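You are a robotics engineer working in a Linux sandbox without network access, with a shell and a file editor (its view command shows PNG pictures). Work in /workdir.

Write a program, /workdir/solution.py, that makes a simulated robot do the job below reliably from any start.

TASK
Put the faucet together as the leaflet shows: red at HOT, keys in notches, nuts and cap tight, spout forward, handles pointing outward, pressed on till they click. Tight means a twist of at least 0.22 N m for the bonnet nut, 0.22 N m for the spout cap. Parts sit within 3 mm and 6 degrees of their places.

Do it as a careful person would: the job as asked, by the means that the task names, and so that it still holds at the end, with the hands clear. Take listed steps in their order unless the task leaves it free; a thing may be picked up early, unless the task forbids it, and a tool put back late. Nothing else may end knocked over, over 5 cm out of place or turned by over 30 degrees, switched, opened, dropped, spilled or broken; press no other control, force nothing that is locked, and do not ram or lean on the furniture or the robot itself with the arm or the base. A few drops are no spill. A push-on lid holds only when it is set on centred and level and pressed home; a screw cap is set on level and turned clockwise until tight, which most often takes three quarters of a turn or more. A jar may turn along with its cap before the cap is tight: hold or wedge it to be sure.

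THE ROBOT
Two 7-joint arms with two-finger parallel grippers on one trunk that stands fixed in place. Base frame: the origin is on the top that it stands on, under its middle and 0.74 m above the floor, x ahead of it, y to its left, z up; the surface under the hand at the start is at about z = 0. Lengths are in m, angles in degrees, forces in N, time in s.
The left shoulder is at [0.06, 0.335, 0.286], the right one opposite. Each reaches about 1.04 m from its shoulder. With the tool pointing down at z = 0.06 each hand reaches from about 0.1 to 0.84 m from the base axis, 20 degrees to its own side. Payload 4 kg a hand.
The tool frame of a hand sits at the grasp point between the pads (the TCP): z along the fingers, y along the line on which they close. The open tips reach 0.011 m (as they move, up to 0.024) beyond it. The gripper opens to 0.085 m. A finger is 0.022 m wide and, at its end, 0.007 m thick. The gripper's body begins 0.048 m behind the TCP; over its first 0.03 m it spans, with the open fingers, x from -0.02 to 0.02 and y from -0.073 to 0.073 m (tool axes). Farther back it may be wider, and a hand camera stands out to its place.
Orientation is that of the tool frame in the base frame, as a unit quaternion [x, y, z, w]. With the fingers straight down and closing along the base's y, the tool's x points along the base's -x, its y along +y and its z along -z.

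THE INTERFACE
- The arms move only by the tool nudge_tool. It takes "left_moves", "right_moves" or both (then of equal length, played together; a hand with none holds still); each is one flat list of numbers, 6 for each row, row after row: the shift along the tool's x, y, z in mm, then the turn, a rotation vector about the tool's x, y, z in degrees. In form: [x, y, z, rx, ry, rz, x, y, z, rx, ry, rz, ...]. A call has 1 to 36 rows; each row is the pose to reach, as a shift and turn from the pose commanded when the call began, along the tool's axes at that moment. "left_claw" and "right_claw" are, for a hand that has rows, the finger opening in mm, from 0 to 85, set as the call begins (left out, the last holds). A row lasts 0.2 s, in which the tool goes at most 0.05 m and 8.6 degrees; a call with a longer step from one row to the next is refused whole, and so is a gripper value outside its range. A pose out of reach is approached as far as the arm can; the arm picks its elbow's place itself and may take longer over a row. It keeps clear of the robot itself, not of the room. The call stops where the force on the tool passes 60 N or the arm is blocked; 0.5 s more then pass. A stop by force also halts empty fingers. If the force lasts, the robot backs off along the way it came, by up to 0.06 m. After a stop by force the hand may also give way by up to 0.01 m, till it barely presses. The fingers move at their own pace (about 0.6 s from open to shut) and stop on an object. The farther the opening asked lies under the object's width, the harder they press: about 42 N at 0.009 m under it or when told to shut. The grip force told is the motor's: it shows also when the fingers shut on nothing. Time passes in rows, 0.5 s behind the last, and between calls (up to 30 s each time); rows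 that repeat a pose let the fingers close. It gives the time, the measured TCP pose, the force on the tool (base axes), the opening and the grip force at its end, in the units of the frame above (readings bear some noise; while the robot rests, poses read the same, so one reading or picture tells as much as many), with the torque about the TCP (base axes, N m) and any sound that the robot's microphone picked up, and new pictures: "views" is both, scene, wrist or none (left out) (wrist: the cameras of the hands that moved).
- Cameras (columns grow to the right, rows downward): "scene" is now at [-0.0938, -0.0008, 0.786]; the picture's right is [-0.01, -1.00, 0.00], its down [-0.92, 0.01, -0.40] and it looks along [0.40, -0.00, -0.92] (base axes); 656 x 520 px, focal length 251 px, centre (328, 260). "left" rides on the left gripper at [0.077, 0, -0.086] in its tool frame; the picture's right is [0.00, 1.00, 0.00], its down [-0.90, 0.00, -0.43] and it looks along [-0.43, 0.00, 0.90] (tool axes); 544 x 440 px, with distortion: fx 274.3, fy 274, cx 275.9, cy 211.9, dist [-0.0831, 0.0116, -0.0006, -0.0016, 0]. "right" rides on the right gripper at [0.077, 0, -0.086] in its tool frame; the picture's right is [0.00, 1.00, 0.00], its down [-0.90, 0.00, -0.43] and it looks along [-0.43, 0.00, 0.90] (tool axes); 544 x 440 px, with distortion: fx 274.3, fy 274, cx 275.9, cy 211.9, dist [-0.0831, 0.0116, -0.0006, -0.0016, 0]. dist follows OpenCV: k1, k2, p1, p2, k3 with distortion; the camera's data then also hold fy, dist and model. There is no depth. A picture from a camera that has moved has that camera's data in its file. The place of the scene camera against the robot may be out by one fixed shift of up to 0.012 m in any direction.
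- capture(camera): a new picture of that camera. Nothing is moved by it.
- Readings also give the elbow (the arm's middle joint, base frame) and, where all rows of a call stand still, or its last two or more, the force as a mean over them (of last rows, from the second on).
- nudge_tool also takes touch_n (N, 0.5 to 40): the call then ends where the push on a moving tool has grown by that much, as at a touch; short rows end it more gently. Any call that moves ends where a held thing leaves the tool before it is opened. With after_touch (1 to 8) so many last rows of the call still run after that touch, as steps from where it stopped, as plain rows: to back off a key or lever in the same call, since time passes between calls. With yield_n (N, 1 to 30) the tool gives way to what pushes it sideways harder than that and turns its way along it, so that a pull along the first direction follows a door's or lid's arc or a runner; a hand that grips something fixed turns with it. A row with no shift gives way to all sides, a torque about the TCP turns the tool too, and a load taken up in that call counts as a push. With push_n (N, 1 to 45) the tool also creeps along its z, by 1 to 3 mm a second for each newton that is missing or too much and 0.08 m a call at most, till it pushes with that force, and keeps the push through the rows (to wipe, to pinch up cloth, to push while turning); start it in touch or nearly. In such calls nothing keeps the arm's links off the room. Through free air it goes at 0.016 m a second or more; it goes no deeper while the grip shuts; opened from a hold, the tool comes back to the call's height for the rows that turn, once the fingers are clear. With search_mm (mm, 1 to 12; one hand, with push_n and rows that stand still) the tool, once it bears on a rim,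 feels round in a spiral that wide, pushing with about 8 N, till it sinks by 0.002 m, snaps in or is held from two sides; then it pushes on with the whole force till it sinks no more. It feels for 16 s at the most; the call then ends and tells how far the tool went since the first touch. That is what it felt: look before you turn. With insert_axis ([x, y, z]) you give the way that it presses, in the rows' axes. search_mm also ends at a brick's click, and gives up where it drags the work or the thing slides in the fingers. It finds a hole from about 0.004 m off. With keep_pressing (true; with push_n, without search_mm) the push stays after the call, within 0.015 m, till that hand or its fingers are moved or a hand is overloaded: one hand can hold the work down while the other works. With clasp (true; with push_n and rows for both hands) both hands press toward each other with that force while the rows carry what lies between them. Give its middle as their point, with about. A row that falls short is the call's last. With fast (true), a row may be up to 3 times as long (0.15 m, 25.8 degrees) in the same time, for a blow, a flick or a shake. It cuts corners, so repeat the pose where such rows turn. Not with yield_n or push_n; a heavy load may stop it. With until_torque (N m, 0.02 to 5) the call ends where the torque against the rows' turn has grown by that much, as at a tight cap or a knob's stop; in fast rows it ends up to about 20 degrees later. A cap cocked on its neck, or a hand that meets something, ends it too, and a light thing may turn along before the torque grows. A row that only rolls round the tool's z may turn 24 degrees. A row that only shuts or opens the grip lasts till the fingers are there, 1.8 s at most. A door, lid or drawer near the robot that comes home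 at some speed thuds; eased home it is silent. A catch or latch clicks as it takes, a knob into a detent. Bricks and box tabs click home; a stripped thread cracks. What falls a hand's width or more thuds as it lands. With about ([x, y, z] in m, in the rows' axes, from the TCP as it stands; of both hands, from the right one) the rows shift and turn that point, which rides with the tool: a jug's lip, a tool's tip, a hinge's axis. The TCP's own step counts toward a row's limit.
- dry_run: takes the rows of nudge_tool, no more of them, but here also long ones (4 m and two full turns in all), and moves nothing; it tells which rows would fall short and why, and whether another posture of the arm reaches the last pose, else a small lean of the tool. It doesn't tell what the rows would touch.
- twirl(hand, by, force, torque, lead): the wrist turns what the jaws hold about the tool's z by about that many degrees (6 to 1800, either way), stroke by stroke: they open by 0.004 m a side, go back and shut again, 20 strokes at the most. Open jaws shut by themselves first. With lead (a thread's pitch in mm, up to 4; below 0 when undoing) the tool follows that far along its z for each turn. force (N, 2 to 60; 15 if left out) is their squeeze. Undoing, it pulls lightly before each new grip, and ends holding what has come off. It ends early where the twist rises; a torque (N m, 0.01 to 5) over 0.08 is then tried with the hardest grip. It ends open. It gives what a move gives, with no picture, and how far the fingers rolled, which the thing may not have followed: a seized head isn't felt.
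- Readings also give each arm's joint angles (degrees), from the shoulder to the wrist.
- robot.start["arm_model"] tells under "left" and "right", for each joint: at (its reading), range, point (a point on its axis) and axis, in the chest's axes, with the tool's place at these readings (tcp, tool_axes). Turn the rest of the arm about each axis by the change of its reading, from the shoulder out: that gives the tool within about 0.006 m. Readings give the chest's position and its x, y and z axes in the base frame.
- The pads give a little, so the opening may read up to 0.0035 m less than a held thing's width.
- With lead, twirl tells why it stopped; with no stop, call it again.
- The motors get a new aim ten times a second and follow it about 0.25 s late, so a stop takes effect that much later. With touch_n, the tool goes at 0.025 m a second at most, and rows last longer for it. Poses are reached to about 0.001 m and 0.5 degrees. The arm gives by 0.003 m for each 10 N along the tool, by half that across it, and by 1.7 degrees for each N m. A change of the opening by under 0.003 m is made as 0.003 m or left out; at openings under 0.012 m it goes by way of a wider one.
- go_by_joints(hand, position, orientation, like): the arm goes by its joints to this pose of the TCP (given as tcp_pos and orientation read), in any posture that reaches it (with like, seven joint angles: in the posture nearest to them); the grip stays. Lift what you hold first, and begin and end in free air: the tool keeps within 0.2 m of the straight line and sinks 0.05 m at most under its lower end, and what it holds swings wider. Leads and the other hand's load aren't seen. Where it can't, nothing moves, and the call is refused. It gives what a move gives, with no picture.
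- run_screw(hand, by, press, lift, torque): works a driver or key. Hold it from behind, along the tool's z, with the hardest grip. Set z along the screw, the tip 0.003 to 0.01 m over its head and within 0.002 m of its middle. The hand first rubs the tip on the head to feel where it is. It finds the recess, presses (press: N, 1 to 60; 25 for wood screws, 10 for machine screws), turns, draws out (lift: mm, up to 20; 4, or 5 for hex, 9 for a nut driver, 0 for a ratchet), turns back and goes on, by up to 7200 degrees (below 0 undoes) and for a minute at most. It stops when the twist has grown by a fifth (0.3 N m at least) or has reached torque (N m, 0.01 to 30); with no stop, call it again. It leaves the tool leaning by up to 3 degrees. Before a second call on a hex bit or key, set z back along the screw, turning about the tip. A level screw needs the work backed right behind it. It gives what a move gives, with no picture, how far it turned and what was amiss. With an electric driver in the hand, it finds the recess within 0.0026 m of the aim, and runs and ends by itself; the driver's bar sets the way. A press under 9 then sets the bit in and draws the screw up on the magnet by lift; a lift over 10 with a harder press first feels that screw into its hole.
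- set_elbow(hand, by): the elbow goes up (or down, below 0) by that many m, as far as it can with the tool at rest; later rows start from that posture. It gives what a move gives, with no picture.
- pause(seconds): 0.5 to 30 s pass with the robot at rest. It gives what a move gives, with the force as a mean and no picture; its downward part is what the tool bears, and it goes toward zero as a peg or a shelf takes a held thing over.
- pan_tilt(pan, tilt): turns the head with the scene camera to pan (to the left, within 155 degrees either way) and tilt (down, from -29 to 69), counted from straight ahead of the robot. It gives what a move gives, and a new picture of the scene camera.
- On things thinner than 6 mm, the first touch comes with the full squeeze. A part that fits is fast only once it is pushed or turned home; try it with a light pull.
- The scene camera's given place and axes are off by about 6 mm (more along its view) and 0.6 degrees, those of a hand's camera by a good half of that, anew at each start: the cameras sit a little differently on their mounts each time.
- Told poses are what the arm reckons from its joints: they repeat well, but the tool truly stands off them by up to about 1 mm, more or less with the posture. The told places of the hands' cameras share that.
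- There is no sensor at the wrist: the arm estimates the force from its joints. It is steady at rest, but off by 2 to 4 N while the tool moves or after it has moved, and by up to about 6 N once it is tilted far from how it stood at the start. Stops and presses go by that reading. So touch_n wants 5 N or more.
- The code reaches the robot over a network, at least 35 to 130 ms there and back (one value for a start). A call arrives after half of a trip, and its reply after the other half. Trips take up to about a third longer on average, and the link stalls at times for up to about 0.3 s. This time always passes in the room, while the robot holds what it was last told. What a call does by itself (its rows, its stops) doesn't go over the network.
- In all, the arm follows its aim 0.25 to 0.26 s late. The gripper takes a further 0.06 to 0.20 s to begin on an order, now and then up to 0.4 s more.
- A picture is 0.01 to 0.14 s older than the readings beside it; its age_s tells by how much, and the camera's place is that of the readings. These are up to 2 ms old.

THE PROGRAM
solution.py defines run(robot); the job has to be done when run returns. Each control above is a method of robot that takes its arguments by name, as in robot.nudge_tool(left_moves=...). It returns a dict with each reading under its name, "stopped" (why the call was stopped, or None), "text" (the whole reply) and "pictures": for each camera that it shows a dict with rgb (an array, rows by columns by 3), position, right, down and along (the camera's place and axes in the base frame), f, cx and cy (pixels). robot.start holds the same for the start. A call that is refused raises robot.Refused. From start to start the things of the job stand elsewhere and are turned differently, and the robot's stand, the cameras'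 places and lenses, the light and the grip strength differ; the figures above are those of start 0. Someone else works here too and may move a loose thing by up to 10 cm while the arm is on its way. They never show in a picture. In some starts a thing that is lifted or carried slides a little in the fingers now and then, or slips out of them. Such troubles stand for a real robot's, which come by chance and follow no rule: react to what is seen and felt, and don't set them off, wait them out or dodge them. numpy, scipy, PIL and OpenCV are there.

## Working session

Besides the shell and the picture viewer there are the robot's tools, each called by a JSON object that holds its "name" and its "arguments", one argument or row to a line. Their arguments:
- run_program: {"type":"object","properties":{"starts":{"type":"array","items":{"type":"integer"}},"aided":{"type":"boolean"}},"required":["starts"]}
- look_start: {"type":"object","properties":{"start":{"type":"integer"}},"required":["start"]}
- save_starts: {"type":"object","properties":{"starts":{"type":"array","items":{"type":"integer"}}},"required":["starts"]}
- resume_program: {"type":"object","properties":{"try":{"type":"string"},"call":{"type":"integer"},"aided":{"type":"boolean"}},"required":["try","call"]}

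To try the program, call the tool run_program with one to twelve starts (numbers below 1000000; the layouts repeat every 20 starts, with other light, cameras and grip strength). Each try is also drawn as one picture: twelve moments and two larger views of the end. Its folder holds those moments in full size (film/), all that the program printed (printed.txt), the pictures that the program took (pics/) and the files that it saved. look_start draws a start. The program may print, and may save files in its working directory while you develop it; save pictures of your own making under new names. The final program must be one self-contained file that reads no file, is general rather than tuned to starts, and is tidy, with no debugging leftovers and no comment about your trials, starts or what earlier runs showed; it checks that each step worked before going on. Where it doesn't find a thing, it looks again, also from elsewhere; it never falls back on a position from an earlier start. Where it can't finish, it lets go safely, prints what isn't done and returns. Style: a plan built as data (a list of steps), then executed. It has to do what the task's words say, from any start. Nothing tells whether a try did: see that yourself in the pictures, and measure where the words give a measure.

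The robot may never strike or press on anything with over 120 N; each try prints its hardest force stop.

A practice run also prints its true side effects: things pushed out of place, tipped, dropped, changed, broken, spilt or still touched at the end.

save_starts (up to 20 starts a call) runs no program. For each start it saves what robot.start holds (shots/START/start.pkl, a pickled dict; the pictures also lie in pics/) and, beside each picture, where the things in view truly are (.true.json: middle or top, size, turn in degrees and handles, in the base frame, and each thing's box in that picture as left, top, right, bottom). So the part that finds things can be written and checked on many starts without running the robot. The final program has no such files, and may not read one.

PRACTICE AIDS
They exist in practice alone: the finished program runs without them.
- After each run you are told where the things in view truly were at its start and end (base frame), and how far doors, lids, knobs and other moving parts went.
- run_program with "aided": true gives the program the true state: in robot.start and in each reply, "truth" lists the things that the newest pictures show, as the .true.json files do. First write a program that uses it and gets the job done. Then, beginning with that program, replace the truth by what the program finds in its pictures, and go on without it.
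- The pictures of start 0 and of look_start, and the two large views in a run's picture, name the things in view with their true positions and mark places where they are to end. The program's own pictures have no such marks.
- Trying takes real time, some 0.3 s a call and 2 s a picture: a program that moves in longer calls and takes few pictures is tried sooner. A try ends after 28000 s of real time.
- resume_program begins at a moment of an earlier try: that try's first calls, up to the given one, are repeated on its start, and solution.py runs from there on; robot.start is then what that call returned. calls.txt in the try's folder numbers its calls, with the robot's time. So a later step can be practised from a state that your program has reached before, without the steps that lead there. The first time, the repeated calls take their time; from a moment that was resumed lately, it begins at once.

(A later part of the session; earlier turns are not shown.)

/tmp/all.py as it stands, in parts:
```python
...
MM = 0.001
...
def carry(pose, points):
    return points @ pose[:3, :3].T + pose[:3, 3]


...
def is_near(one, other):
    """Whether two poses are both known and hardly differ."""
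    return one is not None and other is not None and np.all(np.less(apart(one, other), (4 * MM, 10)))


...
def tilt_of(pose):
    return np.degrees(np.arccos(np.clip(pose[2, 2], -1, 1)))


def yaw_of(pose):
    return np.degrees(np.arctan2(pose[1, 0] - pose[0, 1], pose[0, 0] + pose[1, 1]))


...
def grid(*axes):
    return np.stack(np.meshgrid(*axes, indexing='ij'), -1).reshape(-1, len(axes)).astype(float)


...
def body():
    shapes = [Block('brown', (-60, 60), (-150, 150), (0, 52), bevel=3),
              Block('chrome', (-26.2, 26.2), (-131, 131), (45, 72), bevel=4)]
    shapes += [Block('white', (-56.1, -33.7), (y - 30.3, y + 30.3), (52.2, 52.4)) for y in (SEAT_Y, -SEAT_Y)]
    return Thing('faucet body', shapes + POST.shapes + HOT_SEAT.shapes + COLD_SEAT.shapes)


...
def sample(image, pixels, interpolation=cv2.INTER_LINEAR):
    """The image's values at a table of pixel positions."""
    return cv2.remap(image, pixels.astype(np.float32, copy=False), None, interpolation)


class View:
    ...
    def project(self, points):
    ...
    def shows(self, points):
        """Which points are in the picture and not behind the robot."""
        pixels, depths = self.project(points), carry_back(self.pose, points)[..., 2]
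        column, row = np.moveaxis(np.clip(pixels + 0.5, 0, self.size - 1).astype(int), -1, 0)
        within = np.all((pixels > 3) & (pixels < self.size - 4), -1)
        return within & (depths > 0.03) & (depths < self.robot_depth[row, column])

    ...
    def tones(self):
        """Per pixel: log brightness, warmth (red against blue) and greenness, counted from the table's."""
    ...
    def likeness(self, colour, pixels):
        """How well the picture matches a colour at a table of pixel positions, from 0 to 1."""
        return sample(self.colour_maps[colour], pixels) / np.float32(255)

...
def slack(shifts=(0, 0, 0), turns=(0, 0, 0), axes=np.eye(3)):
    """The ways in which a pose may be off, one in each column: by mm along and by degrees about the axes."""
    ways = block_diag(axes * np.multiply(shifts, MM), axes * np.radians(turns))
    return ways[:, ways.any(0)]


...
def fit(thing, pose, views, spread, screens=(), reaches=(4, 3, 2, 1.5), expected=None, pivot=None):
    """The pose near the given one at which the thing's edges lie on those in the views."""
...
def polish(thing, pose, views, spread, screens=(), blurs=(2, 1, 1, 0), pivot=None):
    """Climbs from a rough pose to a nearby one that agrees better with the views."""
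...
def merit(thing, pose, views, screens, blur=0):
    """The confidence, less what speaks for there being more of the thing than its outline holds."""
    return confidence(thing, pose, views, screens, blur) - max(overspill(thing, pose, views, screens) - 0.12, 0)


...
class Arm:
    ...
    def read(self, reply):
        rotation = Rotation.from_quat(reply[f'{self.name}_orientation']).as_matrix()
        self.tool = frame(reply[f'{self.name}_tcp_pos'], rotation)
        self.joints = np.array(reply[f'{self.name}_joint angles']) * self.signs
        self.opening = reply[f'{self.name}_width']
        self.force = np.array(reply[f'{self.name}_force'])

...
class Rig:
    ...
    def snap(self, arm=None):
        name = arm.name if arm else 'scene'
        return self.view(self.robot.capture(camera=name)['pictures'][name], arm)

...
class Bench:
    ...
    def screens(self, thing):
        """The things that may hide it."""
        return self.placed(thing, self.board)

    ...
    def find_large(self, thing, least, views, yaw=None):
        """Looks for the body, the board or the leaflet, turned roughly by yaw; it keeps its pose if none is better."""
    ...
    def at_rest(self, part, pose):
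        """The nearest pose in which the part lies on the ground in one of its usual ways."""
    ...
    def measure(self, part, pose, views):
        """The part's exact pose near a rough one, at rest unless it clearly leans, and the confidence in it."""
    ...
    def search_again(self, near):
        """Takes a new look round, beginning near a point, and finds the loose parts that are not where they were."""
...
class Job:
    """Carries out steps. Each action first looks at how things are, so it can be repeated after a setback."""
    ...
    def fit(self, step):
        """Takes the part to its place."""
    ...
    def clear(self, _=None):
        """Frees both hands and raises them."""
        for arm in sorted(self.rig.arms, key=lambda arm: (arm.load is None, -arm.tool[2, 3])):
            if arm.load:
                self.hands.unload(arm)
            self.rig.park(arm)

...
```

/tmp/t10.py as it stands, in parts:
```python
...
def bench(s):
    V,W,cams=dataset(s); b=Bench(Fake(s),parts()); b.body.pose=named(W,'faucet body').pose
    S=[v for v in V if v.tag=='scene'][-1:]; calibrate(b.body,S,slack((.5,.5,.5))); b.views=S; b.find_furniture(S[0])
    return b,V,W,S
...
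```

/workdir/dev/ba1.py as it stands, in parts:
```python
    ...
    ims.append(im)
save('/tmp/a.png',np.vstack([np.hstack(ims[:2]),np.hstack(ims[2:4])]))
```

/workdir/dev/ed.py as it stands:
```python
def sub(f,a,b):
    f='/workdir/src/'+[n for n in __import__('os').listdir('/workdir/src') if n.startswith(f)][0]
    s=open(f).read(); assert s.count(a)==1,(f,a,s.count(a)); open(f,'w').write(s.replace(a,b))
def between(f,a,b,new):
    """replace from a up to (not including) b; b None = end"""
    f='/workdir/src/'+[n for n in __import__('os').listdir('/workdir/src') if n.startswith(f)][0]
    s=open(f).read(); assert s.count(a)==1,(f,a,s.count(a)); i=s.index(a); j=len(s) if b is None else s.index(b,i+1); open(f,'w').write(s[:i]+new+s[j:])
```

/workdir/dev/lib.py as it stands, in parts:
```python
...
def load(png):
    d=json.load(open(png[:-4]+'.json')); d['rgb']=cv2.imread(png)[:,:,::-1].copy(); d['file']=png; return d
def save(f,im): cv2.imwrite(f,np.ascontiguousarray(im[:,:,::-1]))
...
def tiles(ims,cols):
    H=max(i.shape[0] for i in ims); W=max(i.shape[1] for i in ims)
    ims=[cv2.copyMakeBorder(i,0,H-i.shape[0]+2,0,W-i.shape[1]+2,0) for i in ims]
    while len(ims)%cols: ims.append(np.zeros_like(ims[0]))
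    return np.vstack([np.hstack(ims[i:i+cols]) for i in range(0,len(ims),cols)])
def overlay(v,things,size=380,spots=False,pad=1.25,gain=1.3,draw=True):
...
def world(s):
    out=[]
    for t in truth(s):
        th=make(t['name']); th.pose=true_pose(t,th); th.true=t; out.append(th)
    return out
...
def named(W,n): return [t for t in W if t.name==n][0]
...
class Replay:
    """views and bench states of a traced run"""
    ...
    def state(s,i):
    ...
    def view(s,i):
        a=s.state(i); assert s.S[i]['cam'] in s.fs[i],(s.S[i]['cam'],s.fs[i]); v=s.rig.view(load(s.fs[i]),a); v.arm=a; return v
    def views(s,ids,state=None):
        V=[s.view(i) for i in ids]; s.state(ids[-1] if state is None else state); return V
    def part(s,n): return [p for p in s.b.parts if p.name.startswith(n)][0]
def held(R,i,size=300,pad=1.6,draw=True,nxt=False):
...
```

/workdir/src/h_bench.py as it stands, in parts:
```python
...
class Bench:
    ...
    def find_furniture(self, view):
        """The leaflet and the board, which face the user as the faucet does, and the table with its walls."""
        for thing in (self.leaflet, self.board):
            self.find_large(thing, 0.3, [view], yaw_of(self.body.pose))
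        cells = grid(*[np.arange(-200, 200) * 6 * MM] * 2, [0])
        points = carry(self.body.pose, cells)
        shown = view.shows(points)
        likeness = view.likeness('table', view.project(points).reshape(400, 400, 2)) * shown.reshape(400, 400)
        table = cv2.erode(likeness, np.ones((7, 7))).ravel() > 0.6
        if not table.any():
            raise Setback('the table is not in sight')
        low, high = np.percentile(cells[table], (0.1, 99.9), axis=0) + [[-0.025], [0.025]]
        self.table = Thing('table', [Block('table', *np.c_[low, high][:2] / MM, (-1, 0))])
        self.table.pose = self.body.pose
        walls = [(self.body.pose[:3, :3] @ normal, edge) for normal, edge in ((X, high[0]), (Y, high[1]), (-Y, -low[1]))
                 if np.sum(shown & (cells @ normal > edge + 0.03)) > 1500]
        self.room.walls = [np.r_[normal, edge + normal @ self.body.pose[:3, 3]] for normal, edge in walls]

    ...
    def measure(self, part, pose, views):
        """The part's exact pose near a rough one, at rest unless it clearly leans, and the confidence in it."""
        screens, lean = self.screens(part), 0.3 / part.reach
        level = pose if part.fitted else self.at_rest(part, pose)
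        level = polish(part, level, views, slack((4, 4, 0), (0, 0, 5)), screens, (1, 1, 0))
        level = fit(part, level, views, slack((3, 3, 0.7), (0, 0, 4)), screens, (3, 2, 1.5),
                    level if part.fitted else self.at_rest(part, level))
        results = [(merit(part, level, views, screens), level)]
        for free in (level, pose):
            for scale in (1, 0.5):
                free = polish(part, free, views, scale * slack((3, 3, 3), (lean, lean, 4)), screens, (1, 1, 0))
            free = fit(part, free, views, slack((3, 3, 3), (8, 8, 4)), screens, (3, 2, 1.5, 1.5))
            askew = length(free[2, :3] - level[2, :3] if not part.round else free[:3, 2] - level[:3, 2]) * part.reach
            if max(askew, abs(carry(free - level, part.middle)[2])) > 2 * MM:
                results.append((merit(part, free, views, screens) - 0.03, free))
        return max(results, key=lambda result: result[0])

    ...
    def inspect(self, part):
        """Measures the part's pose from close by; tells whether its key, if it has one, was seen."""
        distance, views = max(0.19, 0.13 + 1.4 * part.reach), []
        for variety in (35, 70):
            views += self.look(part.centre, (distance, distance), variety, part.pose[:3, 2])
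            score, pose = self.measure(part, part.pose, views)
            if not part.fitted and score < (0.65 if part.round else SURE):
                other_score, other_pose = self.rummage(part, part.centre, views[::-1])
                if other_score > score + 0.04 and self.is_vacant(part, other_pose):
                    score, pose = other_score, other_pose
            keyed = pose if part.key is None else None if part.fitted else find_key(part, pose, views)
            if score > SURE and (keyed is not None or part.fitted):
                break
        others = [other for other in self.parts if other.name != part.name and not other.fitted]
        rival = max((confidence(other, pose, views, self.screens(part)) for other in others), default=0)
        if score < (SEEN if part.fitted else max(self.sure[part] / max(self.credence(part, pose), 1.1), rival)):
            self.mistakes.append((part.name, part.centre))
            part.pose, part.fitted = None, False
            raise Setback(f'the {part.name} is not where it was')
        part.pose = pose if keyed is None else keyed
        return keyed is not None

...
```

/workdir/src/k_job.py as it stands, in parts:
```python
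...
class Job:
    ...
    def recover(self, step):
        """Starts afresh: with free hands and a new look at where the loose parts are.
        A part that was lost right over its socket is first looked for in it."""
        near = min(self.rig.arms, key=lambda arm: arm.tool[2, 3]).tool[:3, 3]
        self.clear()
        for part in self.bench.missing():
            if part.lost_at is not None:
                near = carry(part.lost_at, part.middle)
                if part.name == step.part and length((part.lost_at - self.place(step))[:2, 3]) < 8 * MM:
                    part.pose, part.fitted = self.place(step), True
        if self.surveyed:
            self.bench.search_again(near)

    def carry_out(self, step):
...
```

```bash
cd /workdir && cat > /tmp/t81.py <<'E'
exec(open('/workdir/dev/lib.py').read())
class F:
    def __init__(s,k): s.start=pickle.load(open(f'/workdir/shots/{k}/start.pkl','rb'))
ims=[]
for k in (115,151,15):
    b=Job(F(k)).bench; view=b.views[0]; b.find_large(b.body,0.5,b.views); B=b.body.pose
    cells = grid(*[np.arange(-200, 200) * 6 * MM] * 2, [0]); points = carry(B, cells); shown = view.shows(points).reshape(400,400)
    px=view.project(points).reshape(400, 400, 2); like=view.likeness('table',px)*shown
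    rgb=sample(view.rgb,px)*shown[...,None]; T=sample(view.tones(),px)
    cut=lambda a:cv2.resize(np.ascontiguousarray(a[100:280,200:350][::-1,::-1]),None,fx=2.2,fy=2.2,interpolation=cv2.INTER_NEAREST)
    g=lambda a:np.repeat(np.clip(a*255,0,255).astype(np.uint8)[...,None],3,2)
    ims+=[cut(np.clip(rgb*1.5,0,255).astype(np.uint8)),cut(g(like)),cut(g(.5+T[...,1]*2)),cut(g(.5+T[...,2]*6))]
    print(k,view.camera.table_tone); print(T[215:235,295:325:2].mean(0).T)
save('/tmp/a.png',tiles(ims,4))
E
python3 /tmp/t81.py
```

```text
115 [ 4.82 -0.04  0.12]
[[-0.43 -0.45 -0.47 -0.49 -0.51 -0.54 -0.57 -0.63 -0.71 -0.78 -0.53 -0.53 -0.52 -0.51 -0.49]
 [-0.01 -0.01 -0.01 -0.01 -0.01 -0.    0.    0.    0.01  0.04  0.3   0.34  0.32  0.32  0.33]
 [ 0.01  0.01  0.01  0.01  0.02  0.02  0.02  0.02  0.01  0.01  0.    0.02  0.02  0.03  0.03]]
151 [ 4.69 -0.01  0.1 ]
[[-0.11 -0.33 -0.5  -0.54 -0.57 -0.6  -0.63 -0.67 -0.73 -0.78 -0.77 -0.71 -0.65 -0.61 -0.58]
 [ 0.02 -0.01 -0.03 -0.03 -0.02 -0.02 -0.01 -0.01 -0.    0.01  0.17  0.3   0.31  0.32  0.33]
 [-0.03 -0.    0.02  0.02  0.02  0.02  0.02  0.02  0.02  0.02  0.02  0.03  0.03  0.03  0.03]]
15 [4.83 0.   0.11]
[[-0.42 -0.43 -0.44 -0.47 -0.5  -0.52 -0.55 -0.57 -0.62 -0.65 -0.69 -0.62 -0.53 -0.46 -0.41]
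 [ 0.02  0.02  0.02  0.03  0.04  0.04  0.05  0.05  0.04  0.05  0.12  0.32  0.34  0.35  0.35]
 [ 0.01  0.01  0.    0.01  0.01  0.01  0.01  0.01  0.01  0.01  0.01  0.02  0.02  0.02  0.03]]
```

View /tmp/a.png

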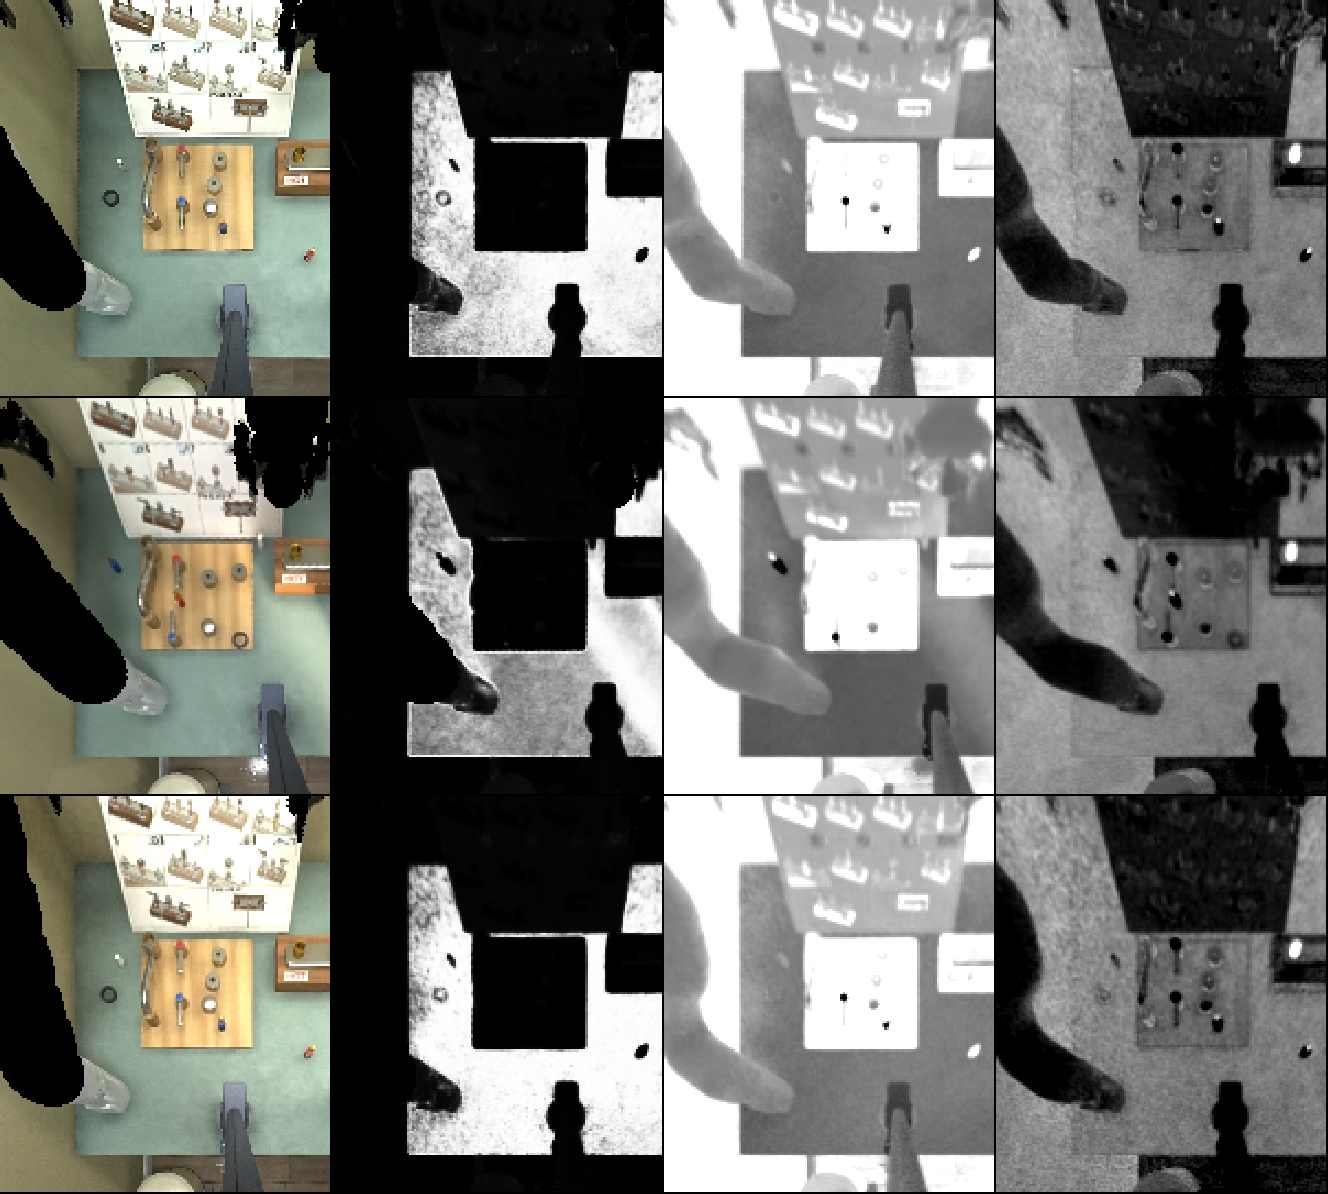

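```bash
cd /workdir && cat > /tmp/t82.py <<'E'
exec(open('/workdir/dev/lib.py').read())
class F:
    def __init__(s,k): s.start=pickle.load(open(f'/workdir/shots/{k}/start.pkl','rb'))
cs=[]
for k in sorted(map(int,os.listdir('/workdir/shots'))): cs.append((k,Job(F(k)).bench.views[0],named(world(k),'faucet body').pose))
for run in sorted(glob.glob('/workdir/runs/01[678]_start*')):
    R=Replay(os.path.basename(run))
    if R.S: v=R.view(0); R.state(10); cs.append((run[-10:],v,R.b.body.pose))
cells = grid(*[np.arange(-200, 200) * 6 * MM] * 2, [0]); out=[]
for k,view,B in cs:
    points = carry(B, cells); shown = view.shows(points).reshape(400,400)
    like=(view.likeness('table',view.project(points).reshape(400, 400, 2))*shown).astype(np.float32); o=[]
    for t,m in ((cv2.erode(like, np.ones((7, 7))).ravel() > 0.6,25),(cv2.erode(cv2.medianBlur(like,5), np.ones((7, 7))).ravel() > 0.25,22),(cv2.erode(cv2.medianBlur(like,5), np.ones((7, 7))).ravel() > 0.15,22)):
        lo,hi=np.percentile(cells[t], (0.1, 99.9), axis=0)*1000+[[-m],[m]]; o+=[hi[0],hi[1],lo[0],lo[1]]
    out.append(o)
out=np.array(out); np.set_printoptions(precision=0)
for q in (0,5,50,95,100): print(q,np.percentile(out,q,axis=0).reshape(3,4).tolist())
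E
python3 /tmp/t82.py | python3 -c "
import sys,re
for l in sys.stdin: print(re.sub(r'\.\d+','',l),end='')"
```

```text
0 [[277, 649, -523, -1225], [274, 682, -520, -1222], [280, 682, -520, -1222]]
5 [[283, 685, -517, -1217], [286, 688, -514, -1217], [286, 688, -514, -1220]]
50 [[295, 697, -505, -727], [298, 694, -502, -724], [298, 694, -502, -724]]
95 [[313, 712, -493, -495], [310, 712, -496, -492], [310, 716, -496, -492]]
100 [[319, 733, -493, -355], [316, 730, -490, -352], [316, 730, -490, -351]]
```

```bash
cd /workdir && python3 - <<'E'
exec(open('/workdir/dev/ed.py').read())
sub('h','''        table = cv2.erode(likeness, np.ones((7, 7))).ravel() > 0.6
''','''        table = cv2.erode(cv2.medianBlur(likeness, 5), np.ones((7, 7))).ravel() > 0.2
''')
sub('h','[[-0.025], [0.025]]','[[-0.022], [0.022]]')
E
for s in 107 118; do grep -B8 -A6 SETBACK runs/018_start$s/trace.txt | cut -c1-170; echo; done; sed -n '/BEARING RING/,/SPOUT OVER/p;/BLUE HANDLE/,$p' runs/018_start110/trace.txt | cut -c1-150
```

```text
 977.9 #298   confirm v76 0.72 
 984.4 #301     nudge_tool None snap  [-6.2, 3.7, 19.8]
 986.1 #302 BLUE HANDLE CLICKED ON AT COLD, OUTWARD [wall 1870 cpu 279 rss 356]
 999.7 #307   inspect blue handle v77 v78 0.63 at [300.3 293.1   8.8] tilt 0  
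 999.7 #307   move right final cost 3.8 lean 0>0 open 37
1021.0 #313   confirm v79 0.76 
1026.1 #316   closed 12.8/12.7
1027.5 #317     nudge_tool stopped in row 5 (right hand): the held thing left the tool; the comma   [0.8, 2.4, 0.4]
1030.5 #319 SETBACK the blue handle did not come along
1050.7 #327   found; missing [] v82 cpu 287
1057.3 #331   inspect blue handle v83 v84 0.69 at [298.2 292.5   8.2] tilt 0  
1057.3 #331   move right final cost 5.0 lean 0>0 open 37
1065.7 #335   confirm v85 0.79 
1070.7 #338   closed 13.2/12.7
1086.6 #342   grip v86 0.63 z 155.3 moved [-0.9  0.3 -1.1  0.  -0.8 -0.1] 

 283.7 #80   lowered 0.5
 293.4 #87   inspect blue cartridge v26 v27 0.72 at [ 400.8 -312.7   70.8] tilt 0 NOKEY 
 293.4 #87 BONNET NUT TIGHT AT HOT [wall 971 cpu 291 rss 343]
 301.3 #91   inspect bonnet nut v28 v29 0.74 at [388.3  87.7   8.2] tilt 0  
 301.3 #91   move right final cost 3.2 lean 0>0 open 62
 310.9 #94   confirm v30 0.76 
 316.8 #97   closed 38.8/38.5
 318.4 #98     nudge_tool stopped in row 7 (right hand): the held thing left the tool; the comma   [1.2, -1.7, 0.5]
 322.1 #100 SETBACK the bonnet nut did not come along
 341.0 #106   found; missing [] v33 cpu 302
 350.9 #110   inspect bonnet nut v34 v35 0.66 at [386.8  88.4   8.6] tilt 0  
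 350.9 #110   move right final cost 3.7 lean 0>0 open 62
 364.9 #115   confirm v36 0.70 
 370.8 #118   closed 39.6/38.5
 376.9 #122   grip v37 0.59 z 152.3 moved [-0.3  0.  -0.3  0.   0.   0. ] 

 582.8 #174 BEARING RING OVER THE POST [wall 1431 cpu 182 rss 383]
 595.0 #181   inspect bearing ring v45 v46 0.77 at [377.4 -12.2   5.7] tilt 14  
 595.0 #181   move left final cost 5.5 lean 14>0 open 68
 605.8 #184   confirm v47 0.80 
 609.4 #186     nudge_tool stopped in row 10 (left hand): touchc   [-0.7, 2.8, -1.3]
 611.2 #187 SETBACK the left hand met something on its way to the bearing ring
 632.1 #194   found; missing [] v50 cpu 196
 643.1 #198   inspect bearing ring v51 v52 0.78 at [376.9 -12.4   4.9] tilt 14  
 643.1 #198   move right final cost 7.3 lean 4>15 open 68
 654.5 #202   confirm v53 0.81 
 660.1 #205   closed 44.1/44.0
 668.6 #209   grip v54 0.70 z 172.7 moved [-1.  -0.   0.1 -0.   1.   0. ] 
 668.6 #209   socket [-0.2  0.3  0.1] 0.77 
 674.2 #211     nudge_tool stopped in row 15 (right hand): touch   [-1.0, 0.6, 1.3]
 674.2 #211   lowered 32.1
 676.1 #213   grip v55 0.73 z 172.2 moved [ 0.1 -0.2 -0.1  0.  -0.6 -0. ] 
 676.1 #213   socket [-0.4  0.1 -0. ] 0.79 
 681.4 #215     nudge_tool stopped in row 15 (right hand): touch   [-2.9, -1.2, 0.7]
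 681.4 #215   lowered 31.8
 683.4 #217   grip v56 0.74 z 173.7 moved [ 0.   0.  -0.4 -0.  -2.5  0. ] 
 683.4 #217   socket [-0.2  0.2 -0.1] 0.79 
 689.2 #219     nudge_tool stopped in row 16 (right hand): touch   [-0.9, -1.4, 2.1]
 689.2 #219   lowered 29.2
 691.1 #221   grip v57 0.73 z 172.6 moved [-0.1  0.   0.   0.   0.1 -0. ] 
 691.1 #221   socket [-0.3  0.4 -0.1] 0.75 
 697.9 #223   lowered -2.1
 707.6 #230   inspect bearing ring v58 v59 0.71 at [ 399.3 -209.7   72. ] tilt 0  
 707.6 #230 SPOUT OVER THE POST [wall 1618 cpu 206 rss 383]
 981.8 #325 BLUE HANDLE CLICKED ON AT COLD, OUTWARD [wall 1977 cpu 232 rss 383]
 989.2 #330     rummage blue handle v87 v86 [291.4 150.7  26.3] 0.26 
1017.1 #334     rummage blue handle v89 v88 v87 v86 [291.4 150.7  26.3] 0.49 
1017.1 #334   inspect blue handle v89 v88 v87 v86 0.30 at [354.7  94.7   9.1] tilt 0  
1017.1 #334   move right final cost 3.3 lean 0>0 open 37
1049.3 #337   confirm v90 0.52 
1053.3 #339     nudge_tool stopped in row 12 (right hand): touch   [0.1, -0.8, 2.7]
1055.0 #340 SETBACK the right hand met something on its way to the blue handle
1073.7 #347   found; missing [] v93 cpu 290
1081.5 #351   inspect blue handle v94 v95 0.61 at [352.5  97.1  10.8] tilt 5  
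1081.5 #351   move right final cost 3.9 lean 5>0 open 37
1088.8 #354   confirm v96 0.63 
1094.0 #357   closed 13.3/12.7
1110.6 #361   grip v97 0.45 z 154.2 moved [-0.3  0.7 -0.1  0.  -0.1 -0. ] 
1110.6 #361   socket [-0.3  0.8  0. ] 0.83 
1114.2 #363     nudge_tool stopped in row 6 (right hand): touchc   [0.7, 0.4, 0.5]
1114.2 #364   grip v98 0.48 z 135.8 moved [-0.2 -0.2 -0.4 -0.  -0.5 -0. ] 
1114.2 #364   lowered 21.5
1116.2 #366   grip v99 0.48 z 154.6 moved [ 0.2 -0.   0.2  0.   0.2 -0.1] 
1116.2 #366   socket [-0.4  0.7 -0. ] 0.86 
1119.7 #368     nudge_tool stopped in row 5 (right hand): touchc   [0.6, -1.3, 1.1]
1119.7 #369   grip v100 0.48 z 135.9 moved [-0.3 -0.4 -0.2  0.  -0.2  0. ] 
1119.7 #369   lowered 21.7
1121.8 #371   grip v101 0.49 z 154.3 moved [ 0.4  0.4  0.1  0.   0.1 -0.2] 
1121.8 #371   socket [-0.5  0.5 -0. ] 0.84 
1125.5 #373     nudge_tool stopped in row 5 (right hand): touchc   [0.5, 0.1, 1.2]
1125.5 #374   grip v102 0.48 z 135.5 moved [-0.7  0.2 -0.2 -0.  -0.3  0.2] 
1125.5 #374   lowered 21.3
1127.5 #376   grip v103 0.51 z 154.6 moved [ 0.3 -0.5  0.1 -0.   0.1  0.1] 
1127.5 #376   socket [-0.2  0.6 -0. ] 0.82 
1130.9 #378     nudge_tool stopped in row 5 (right hand): touchc   [1.0, 0.0, 2.1]
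1130.9 #379   grip v104 0.48 z 135.7 moved [-0.   0.3 -0.1  0.  -0.1 -0. ] 
1130.9 #379   lowered 21.5
1133.0 #381   grip v105 0.48 z 154.1 moved [ 0.   0.2  0.  -0.   0.1  0.1] 
1133.0 #381   socket [-0.4  0.6 -0. ] 0.84 
1136.4 #383     nudge_tool stopped in row 5 (right hand): touchc   [-0.2, -0.5, 2.1]
1136.4 #384   grip v106 0.46 z 135.4 moved [-0.2 -0.5 -0.1  0.  -0.1 -0.1] 
1136.4 #384   lowered 21.2
1138.5 #386   grip v107 0.49 z 154.6 moved [-0.3 -0.1 -0.1  0.  -0.1 -0. ] 
1138.5 #386   socket [-0.7  0.8  0. ] 0.83 
1141.8 #388     nudge_tool stopped in row 6 (right hand): touchc   [1.3, -0.8, 0.9]
1141.8 #389   grip v108 0.47 z 135.0 moved [ 0.2  0.1  0.  -0.  -0.   0.1] 
1141.8 #389   lowered 20.7
1143.8 #391   grip v109 0.50 z 154.8 moved [-0.  -0.1 -0.1  0.  -0.  -0. ] 
1143.8 #391   socket [-0.2  0.8  0. ] 0.81 
1147.4 #393     nudge_tool stopped in row 6 (right hand): touchc   [0.8, -0.1, 0.6]
1147.4 #394   grip v110 0.46 z 135.3 moved [-0.   0.2 -0.   0.   0.1 -0.1] 
1147.4 #394   lowered 21.0
1149.4 #396   grip v111 0.50 z 154.0 moved [-0.4  0.2  0.1 -0.   0.   0.1] 
1149.4 #396   socket [-0.4  0.9  0. ] 0.73 
1153.0 #398     nudge_tool stopped in row 6 (right hand): touchc   [0.8, 1.3, 1.8]
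1153.0 #399   grip v112 0.45 z 135.1 moved [ 0.1 -0.5 -0.1 -0.  -0.1  0. ] 
1153.0 #399   lowered 20.9
1155.1 #401   grip v113 0.49 z 154.1 moved [-0.1  0.3  0.   0.   0.1 -0.1] 
1155.1 #401   socket [-0.6  1.   0.1] 0.83 
1158.7 #403     nudge_tool stopped in row 6 (right hand): touchc   [0.5, 0.8, -0.4]
1158.7 #404   grip v114 0.46 z 134.4 moved [0.1 0.2 0.2 0.  0.2 0. ] 
1158.7 #404   lowered 20.1
1160.7 #406   grip v115 0.48 z 154.9 moved [-0.1 -0.2 -0.1 -0.  -0.1  0. ] 
1160.7 #406   socket [-0.6  0.7 -0. ] 0.77 
1164.1 #408     nudge_tool stopped in row 6 (right hand): touchc   [0.1, -1.1, 0.8]
1164.1 #409   grip v116 0.47 z 134.8 moved [ 0.   0.2  0.2 -0.   0.2 -0. ] 
1164.1 #409   lowered 20.6
1166.3 #411   grip v117 0.46 z 154.8 moved [ 0.2 -0.4 -0.2 -0.  -0.2 -0. ] 
1166.3 #411   socket [-0.2  0.6 -0. ] 0.83 
1169.9 #413     nudge_tool stopped in row 6 (right hand): touchc   [0.0, -1.5, -0.2]
1169.9 #414   grip v118 0.48 z 132.6 moved [-0.3  0.2  0.2  0.   0.3 -0.1] 
1169.9 #414   lowered 18.4
1171.9 #416   grip v119 0.47 z 155.4 moved [ 0.4 -0.  -0.2 -0.  -0.3  0. ] 
1171.9 #416   socket [-0.3  0.7 -0. ] 0.85 
1175.5 #418     nudge_tool stopped in row 6 (right hand): touchc   [-0.2, 0.5, 2.4]
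1175.5 #419   grip v120 0.45 z 134.6 moved [-0.3  0.   0.1  0.   0.1  0. ] 
1175.5 #419   lowered 20.4
1177.5 #421   grip v121 0.47 z 154.4 moved [-0.1  0.   0.  -0.  -0.   0.1] 
1177.5 #421   socket [-0.5  0.7  0. ] 0.86 
1181.2 #423     nudge_tool stopped in row 6 (right hand): touchc   [-0.4, -0.3, 0.3]
1181.2 #424   grip v122 0.46 z 133.1 moved [ 0.2 -0.   0.2  0.   0.3 -0.1] 
1181.2 #424   lowered 18.8
1183.1 #425 SETBACK the blue handle does not go on
1193.8 #430   grip v123 0.46 z 30.2 moved [ 0.1 -0.2 -0.2 -0.  -0.1  0.1] 
1198.1 #432     nudge_tool stopped in row 8 (right hand): touchc   [-0.8, -1.1, 2.2]
1225.2 #442   found; missing [] v126 cpu 326
1239.6 #449   inspect blue handle v127 v128 0.66 at [ 214.4 -146.4    0.2] tilt 0  
1239.6 #449   move right final cost 3.8 lean 0>0 open 37
1252.7 #454   confirm v129 0.75 
1257.9 #457   closed 12.9/12.7
1269.4 #462   grip v130 0.52 z 154.3 moved [-0.2  0.3  0.   0.  -0.  -0.1] 
1269.4 #462   socket [-0.5  0.9  0. ] 0.85 
1273.8 #465   grip v131 0.54 z 114.8 moved [ 0.4 -0.3  0.1 -0.   0.1 -0. ] 
1273.8 #465   lowered 0.6
1284.6 #472   inspect blue handle v132 v133 0.68 at [ 398.8 -310.5  114.4] tilt 0  
1289.5 #475   confirm v134 0.75 
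1296.1 #478     nudge_tool None snap  [-4.4, 0.2, 20.9]
1297.7 #479 HANDS CLEAR [wall 2572 cpu 334 rss 383]
1302.3 #481 END wall 2577 cpu 334 {'go_by_joints': [143.0, 632.0, 584.0], 'pan_tilt': [4.0, 10.0, 4.0], 'capture': [131.0, 167.0, 0.0], 'nudge_tool': 
```

```bash
cd /workdir && cat > /tmp/t83.py <<'E'
exec(open('/workdir/dev/lib.py').read())
R=Replay('018_start110'); h=R.part('blue h'); ims=[]
for ids,st in (((86,87,88,89),90),((94,95,96),96)):
    V=R.views(ids,st); ims+=[overlay(v,[h],300,pad=1.5) for v in V]
ims+=[held(R,i,300,1.4,nxt=True) for i in (97,98,122,123,130)]
save('/tmp/a.png',tiles(ims,4))
E
python3 /tmp/t83.py
```

```text
(no output)
```

View /tmp/a.png

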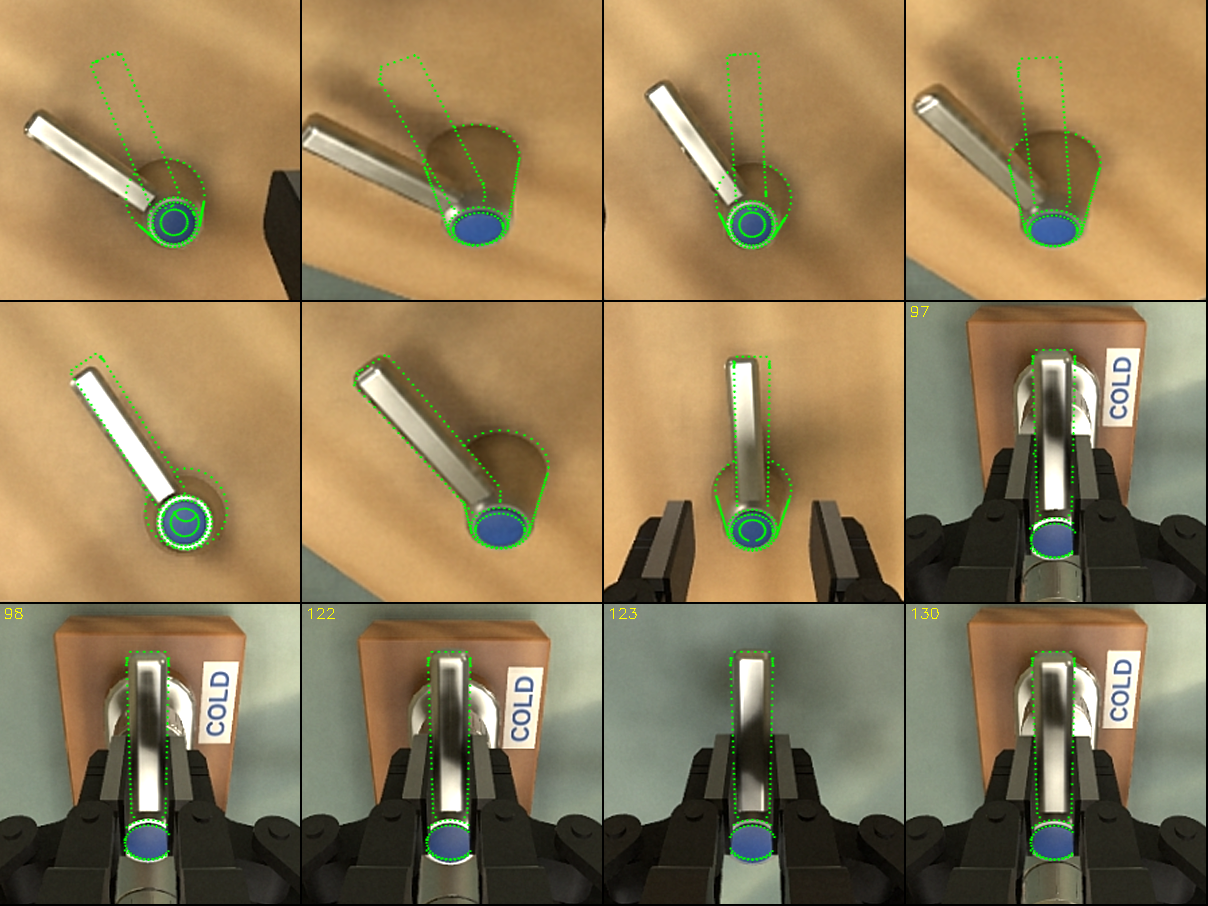

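```bash
cd /workdir && cat > /tmp/t84.py <<'E'
exec(open('/workdir/dev/lib.py').read())
R=Replay('018_start110'); h=R.part('blue h'); b=R.b
def show(n,p,V): print(n,(p[:3,3]*1000).round(1),'yaw %.1f tilt %.1f merit %.3f'%(yaw_of(p),tilt_of(p),merit(h,p,V,b.screens(h))))
for ids,st,st0 in (((86,87,88,89),90,90),((94,95),96,94),((94,95),96,96)):
    V=R.views(ids,st); show('used',h.pose,V); R.state(st0); p=h.pose; show('from',p,V); sc=b.screens(h)
    show('measure',b.measure(h,p,V)[1],V)
    level=b.at_rest(h,p)
    level = polish(h, level, V, slack((4, 4, 0), (0, 0, 5)), sc, (1, 1, 0)); show(' pol',level,V)
    show(' fit',fit(h, level, V, slack((3, 3, 0.7), (0, 0, 4)), sc, (3, 2, 1.5), b.at_rest(h, level)),V)
    level = polish(h, level, V, slack(turns=(0, 0, 40)), sc, (1, 0),0*Z); show(' yaw',level,V)
    level = polish(h, level, V, slack((2, 2, 0), (0, 0, 2)), sc, (1, 0)); show(' pol',level,V)
    show(' fit',fit(h, level, V, slack((3, 3, 0.7), (0, 0, 4)), sc, (3, 2, 1.5), b.at_rest(h, level)),V)
E
python3 /tmp/t84.py
```

```text
used [354.7  94.7   9.1] yaw 143.1 tilt 0.0 merit 0.492
from [354.7  94.7   9.1] yaw 143.1 tilt 0.0 merit 0.492
measure [353.1  97.9  10.7] yaw 172.8 tilt 4.9 merit 0.689
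 pol [355.4  93.8   9. ] yaw 151.7 tilt 0.0 merit 0.528
 fit [354.7  94.7   9.1] yaw 153.8 tilt 0.0 merit 0.532
 yaw [353.8  94.4   9. ] yaw 175.0 tilt 0.0 merit 0.701
 pol [355.7  94.2   9. ] yaw 175.2 tilt 0.0 merit 0.714
 fit [354.8  94.6   8.9] yaw 175.1 tilt 0.0 merit 0.711
used [352.5  97.1  10.8] yaw 172.3 tilt 5.5 merit 0.641
from [354.8  94.6   9.1] yaw 143.1 tilt 0.0 merit 0.471
measure [352.5  97.1  10.8] yaw 172.3 tilt 5.5 merit 0.641
 pol [355.5  93.7   9. ] yaw 151.7 tilt 0.0 merit 0.503
 fit [354.7  94.6   9.3] yaw 152.8 tilt 0.0 merit 0.500
 yaw [353.7  94.4   9. ] yaw 174.7 tilt 0.0 merit 0.677
 pol [354.9  94.8   9. ] yaw 175.3 tilt 0.0 merit 0.683
 fit [354.7  94.6   8.9] yaw 175.0 tilt 0.0 merit 0.681
used [352.5  97.1  10.8] yaw 172.3 tilt 5.5 merit 0.641
from [352.5  97.1  10.8] yaw 172.3 tilt 5.5 merit 0.641
measure [354.7  94.6   8.9] yaw 175.0 tilt 0.0 merit 0.681
 pol [355.2  94.6   9. ] yaw 175.1 tilt 0.0 merit 0.682
 fit [354.7  94.6   8.9] yaw 175.0 tilt 0.0 merit 0.681
 yaw [355.2  94.6   9. ] yaw 175.6 tilt 0.0 merit 0.681
 pol [354.9  95.    9. ] yaw 175.5 tilt 0.0 merit 0.682
 fit [354.7  94.6   8.9] yaw 175.0 tilt 0.0 merit 0.681
```

```bash
cd /workdir && python3 - <<'E'
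exec(open('/workdir/dev/ed.py').read())
sub('h','''        level = polish(part, level, views, slack((4, 4, 0), (0, 0, 5)), screens, (1, 1, 0))
''','''        level = polish(part, level, views, slack((4, 4, 0), (0, 0, 5)), screens, (1, 1, 0))
        for spread in () if part.round else (slack(turns=(0, 0, 50)), slack((2, 2, 0), (0, 0, 2))):
            level = polish(part, level, views, spread, screens, (1, 0), pivot=0 * Z)
''')
sub('h','''                    score, pose = other_score, other_pose
''','''                    score, pose = other_score, other_pose
            if not is_near(pose, part.pose):
                score, pose = max((score, pose), self.measure(part, pose, views), key=lambda result: result[0])
''')
sub('k','''        near = min(self.rig.arms, key=lambda arm: arm.tool[2, 3]).tool[:3, 3]
        self.clear()
''','''        if not self.surveyed:
            self.bench.views = [self.rig.snap()]
            return
        near = min(self.rig.arms, key=lambda arm: arm.tool[2, 3]).tool[:3, 3]
        self.clear()
''')
sub('k','''        if self.surveyed:
            self.bench.search_again(near)
''','''        self.bench.search_again(near)
''')
E
grep -h "inspect" runs/018_start*/trace.txt | sed -E 's/.*inspect ([a-z ]+) (v[0-9]+ )+([0-9.]+) at.*tilt ([0-9]+).*/\1 \3 t\4/' | awk '{k=$1" "$2; if($1=="spout"&&$2!="cap"||$1=="diverter")k=$1; a[k]=a[k]" "$(NF-1)($NF=="t0"?"":"/"$NF)} END{for(k in a)print k":"a[k]}'; grep -h "rummage" runs/018_start*/trace.txt | wc -l; for s in 101 107 118; do sed -n '1,/RED CART/p;/SPOUT OVER/,/SPOUT CAP/p' runs/018_start$s/trace.txt | cut -c1-140 | grep -v "nudge_tool\|socket"; done
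```

```text
red handle: 0.67 0.68 0.64 0.66 0.64 0.69 0.65 0.68 0.66 0.66 0.68 0.68 0.68 0.68 0.66 0.69
bearing ring: 0.81 0.79 0.79 0.72 0.84 0.69 0.80/t19 0.75 0.77/t14 0.78/t14 0.71 0.77/t13 0.71 0.86 0.79 0.72 0.65
diverter: 0.74 0.77 0.68 0.77 0.70 0.75 0.67 0.73 0.77 0.72 0.70 0.70 0.75 0.78 0.68 0.70
blue cartridge: 0.71 0.63 0.68 0.70 0.70 0.70 0.71 0.65 0.70 0.59 0.73 0.65 0.65 0.66 0.69 0.72
blue handle: 0.69 0.66 0.65 0.67 0.63 0.69 0.69 0.67 0.69 0.30 0.61/t5 0.66 0.68 0.70 0.69 0.68 0.70 0.68 0.69 0.68
spout: 0.53/t90 0.55/t90 0.62/t14 0.61 0.55 0.56 0.56/t2 0.56/t2 0.59/t17 0.62 0.55 0.60 0.60 0.60 0.61 0.61 0.57 0.62 0.59 0.60 0.63 0.59 0.55 0.52/t14 0.52 0.53
spout cap: 0.67 0.74 0.65 0.70 0.71 0.72 0.78 0.69 0.73 0.67 0.71 0.71 0.73 0.72 0.59 0.76
red cartridge: 0.72 0.67 0.74 0.64 0.68 0.68 0.76 0.70 0.72 0.64 0.68 0.65 0.73 0.68 0.67 0.60
bonnet nut: 0.80 0.75 0.76 0.71 0.74 0.78 0.77 0.77 0.74 0.75 0.71 0.70 0.71 0.80 0.78 0.71 0.74 0.74 0.59 0.78 0.76 0.77 0.71 0.69 0.68 0.76 0.56 0.78 0.65 0.74 0.66 0.70 0.79 0.64
25
   0.0 #0 FIND THE FAUCET AND ITS PARTS [wall 2 cpu 1 rss 113]
  74.2 #25     rummage spout v10 v9 [407.5 334.5  15. ] 0.28 
  74.2 #25     rummage spout v10 v9 [376.  341.5  15. ] 0.31 
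  74.2 #25     rummage spout v10 v9 [341.  362.5  15. ] 0.47 
 114.2 #29   found; missing [] v12 cpu 173
 114.2 #29 RED CARTRIDGE INTO HOT, KEY IN THE NOTCH [wall 653 cpu 173 rss 343]
 716.1 #221 SPOUT OVER THE POST [wall 1544 cpu 230 rss 343]
 733.7 #226   inspect spout v59 v60 0.53 at [402.1 315.6  21.3] tilt 90  
 733.7 #226   move left to [ 143.8 -172.4   20.6] tilt 90 cost 9.1 lean 11>11 open 43
 749.9 #229   confirm v61 0.67 
 755.1 #232   closed 18.7/19.0
 758.9 #234     go_by_joints stopped (left hand): the held thing left the tool; the commanded pose   
 758.9 #234 SETBACK the left arm was stopped: stopped (left hand): the held thing left the tool; the commanded pose is now the measured one
 789.7 #247   found; missing [] v66 cpu 258
 811.2 #251   inspect spout v67 v68 0.55 at [401.6 240.   30. ] tilt 90  
 811.2 #251   move left to [181.1 -35.4   5. ] tilt 14 cost 13.5 lean 26>67 open 43
 823.9 #254   confirm v69 0.78 
 829.6 #257   closed 19.0/19.0
 845.9 #262   grip v70 0.19 z 35.6 moved [ 0.7  0.4  0.6  0.1  0.4 -0.2] 
 866.4 #273   inspect spout v71 v72 0.62 at [181.3 -34.5   5.8] tilt 14  
 866.4 #273   move left final cost 3.2 lean 14>0 open 43
 875.0 #276   confirm v73 0.82 
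 880.2 #279   closed 18.7/19.0
 890.3 #283   grip v74 0.41 z 175.3 moved [ 1.   0.2 -0.   0.1 -0.1  0.2] 
 895.1 #286   grip v75 0.41 z 134.0 moved [-0.7 -0.1 -0.2  0.1 -0.1 -0.1] 
 898.4 #288   grip v76 0.42 z 106.5 moved [ 0.2  0.5 -0.  -0.1 -0.  -0. ] 
 901.9 #290   grip v77 0.37 z 81.0 moved [-0.2 -0.3 -0.4 -0.  -0.6 -0. ] 
 901.9 #290   lowered 0.8
 912.4 #297   inspect spout v78 v79 0.61 at [ 399.7 -209.5   79.2] tilt 0  
 912.4 #297 SPOUT CAP TIGHT [wall 1785 cpu 274 rss 343]
   0.0 #0 FIND THE FAUCET AND ITS PARTS [wall 2 cpu 1 rss 112]
  81.5 #25     rummage spout v9 v10 [257.  362.5  24. ] 0.27 
  81.5 #25     rummage spout v9 v10 [183.5 362.5  24. ] 0.23 
  81.5 #25     rummage spout v9 v10 [183.5 264.5  15. ] 0.23 
 127.2 #29   found; missing [] v12 cpu 209
 127.2 #29 RED CARTRIDGE INTO HOT, KEY IN THE NOTCH [wall 681 cpu 209 rss 356]
 676.8 #195 SPOUT OVER THE POST [wall 1479 cpu 253 rss 356]
 702.6 #203   inspect spout v51 v52 0.59 at [406.8 382.7  15.5] tilt 17  
 702.6 #203   move left final cost 3.8 lean 17>0 open 43
 714.6 #208   confirm v53 0.85 
 720.2 #211   closed 18.8/19.0
 736.3 #216   grip v54 0.41 z 161.2 moved [ 1.9  0.6 13.   0.4 -0.1  0.1] 
 741.1 #219   grip v55 0.43 z 133.9 moved [ 0.7 -0.  -0.9  0.2 -0.1 -0.2] 
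 744.3 #221   grip v56 0.44 z 108.0 moved [ 0.1 -0.1 -1.4  0.2 -0.7 -0.1] 
 747.8 #223   grip v57 0.40 z 81.6 moved [-1.4 -0.1 -1.9  0.2 -1.8 -0.1] 
 747.8 #223   lowered 1.6
 758.6 #230   inspect spout v58 v59 0.62 at [ 399.1 -109.7   78.6] tilt 0  
 758.6 #230 SPOUT CAP TIGHT [wall 1583 cpu 263 rss 356]
   0.0 #0 FIND THE FAUCET AND ITS PARTS [wall 0 cpu 1 rss 112]
  69.3 #24     rummage spout v10 v9 [330.5 292.5  24. ] 0.46 
  69.3 #24     rummage bearing ring v10 v9 [330.5 292.5  24. ] 0.14 
  69.3 #24     rummage spout v10 v9 [320. 254.  24.] 0.17 
  69.3 #24     rummage bearing ring v10 v9 [320. 254.  24.] 0.14 
 106.8 #28     rummage spout v12 v11 [78.5  2.  15. ] 0.20 
 106.8 #28     rummage spout v9 v10 [477.5 121.   24. ] 0.31 
 106.8 #28     rummage spout v10 v9 [285.  299.5  15. ] 0.19 
 151.9 #32   found; missing [] v14 cpu 275
 151.9 #32 RED CARTRIDGE INTO HOT, KEY IN THE NOTCH [wall 786 cpu 275 rss 343]
 771.7 #224 SPOUT OVER THE POST [wall 1653 cpu 332 rss 343]
 779.6 #228   inspect spout v60 v61 0.52 at [411.  429.6   5.2] tilt 14  
 779.6 #228   move left final cost 3.6 lean 14>0 open 43
 797.0 #232   confirm v62 0.52 
 802.2 #235   closed 18.8/19.0
 811.3 #240   grip v63 0.35 z 176.9 moved [-1.3 -0.6 -2.2 -0.   0.1 -0.1] 
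 816.1 #243   grip v64 0.35 z 132.6 moved [-0.8  0.5  1.5  0.1  0.1 -0.1] 
 819.3 #245   grip v65 0.27 z 106.6 moved [ 1.7 -0.4  0.9 -0.1  0.2  0.2] 
 822.8 #247   grip v66 0.28 z 78.7 moved [-0.6  0.2 -0.3  0.  -0.1 -0. ] 
 822.8 #247   lowered -1.1
 832.7 #254   inspect spout v67 v68 0.52 at [ 400.1 -210.8   78.9] tilt 0  
 832.7 #254 SPOUT CAP TIGHT [wall 1730 cpu 341 rss 343]
```

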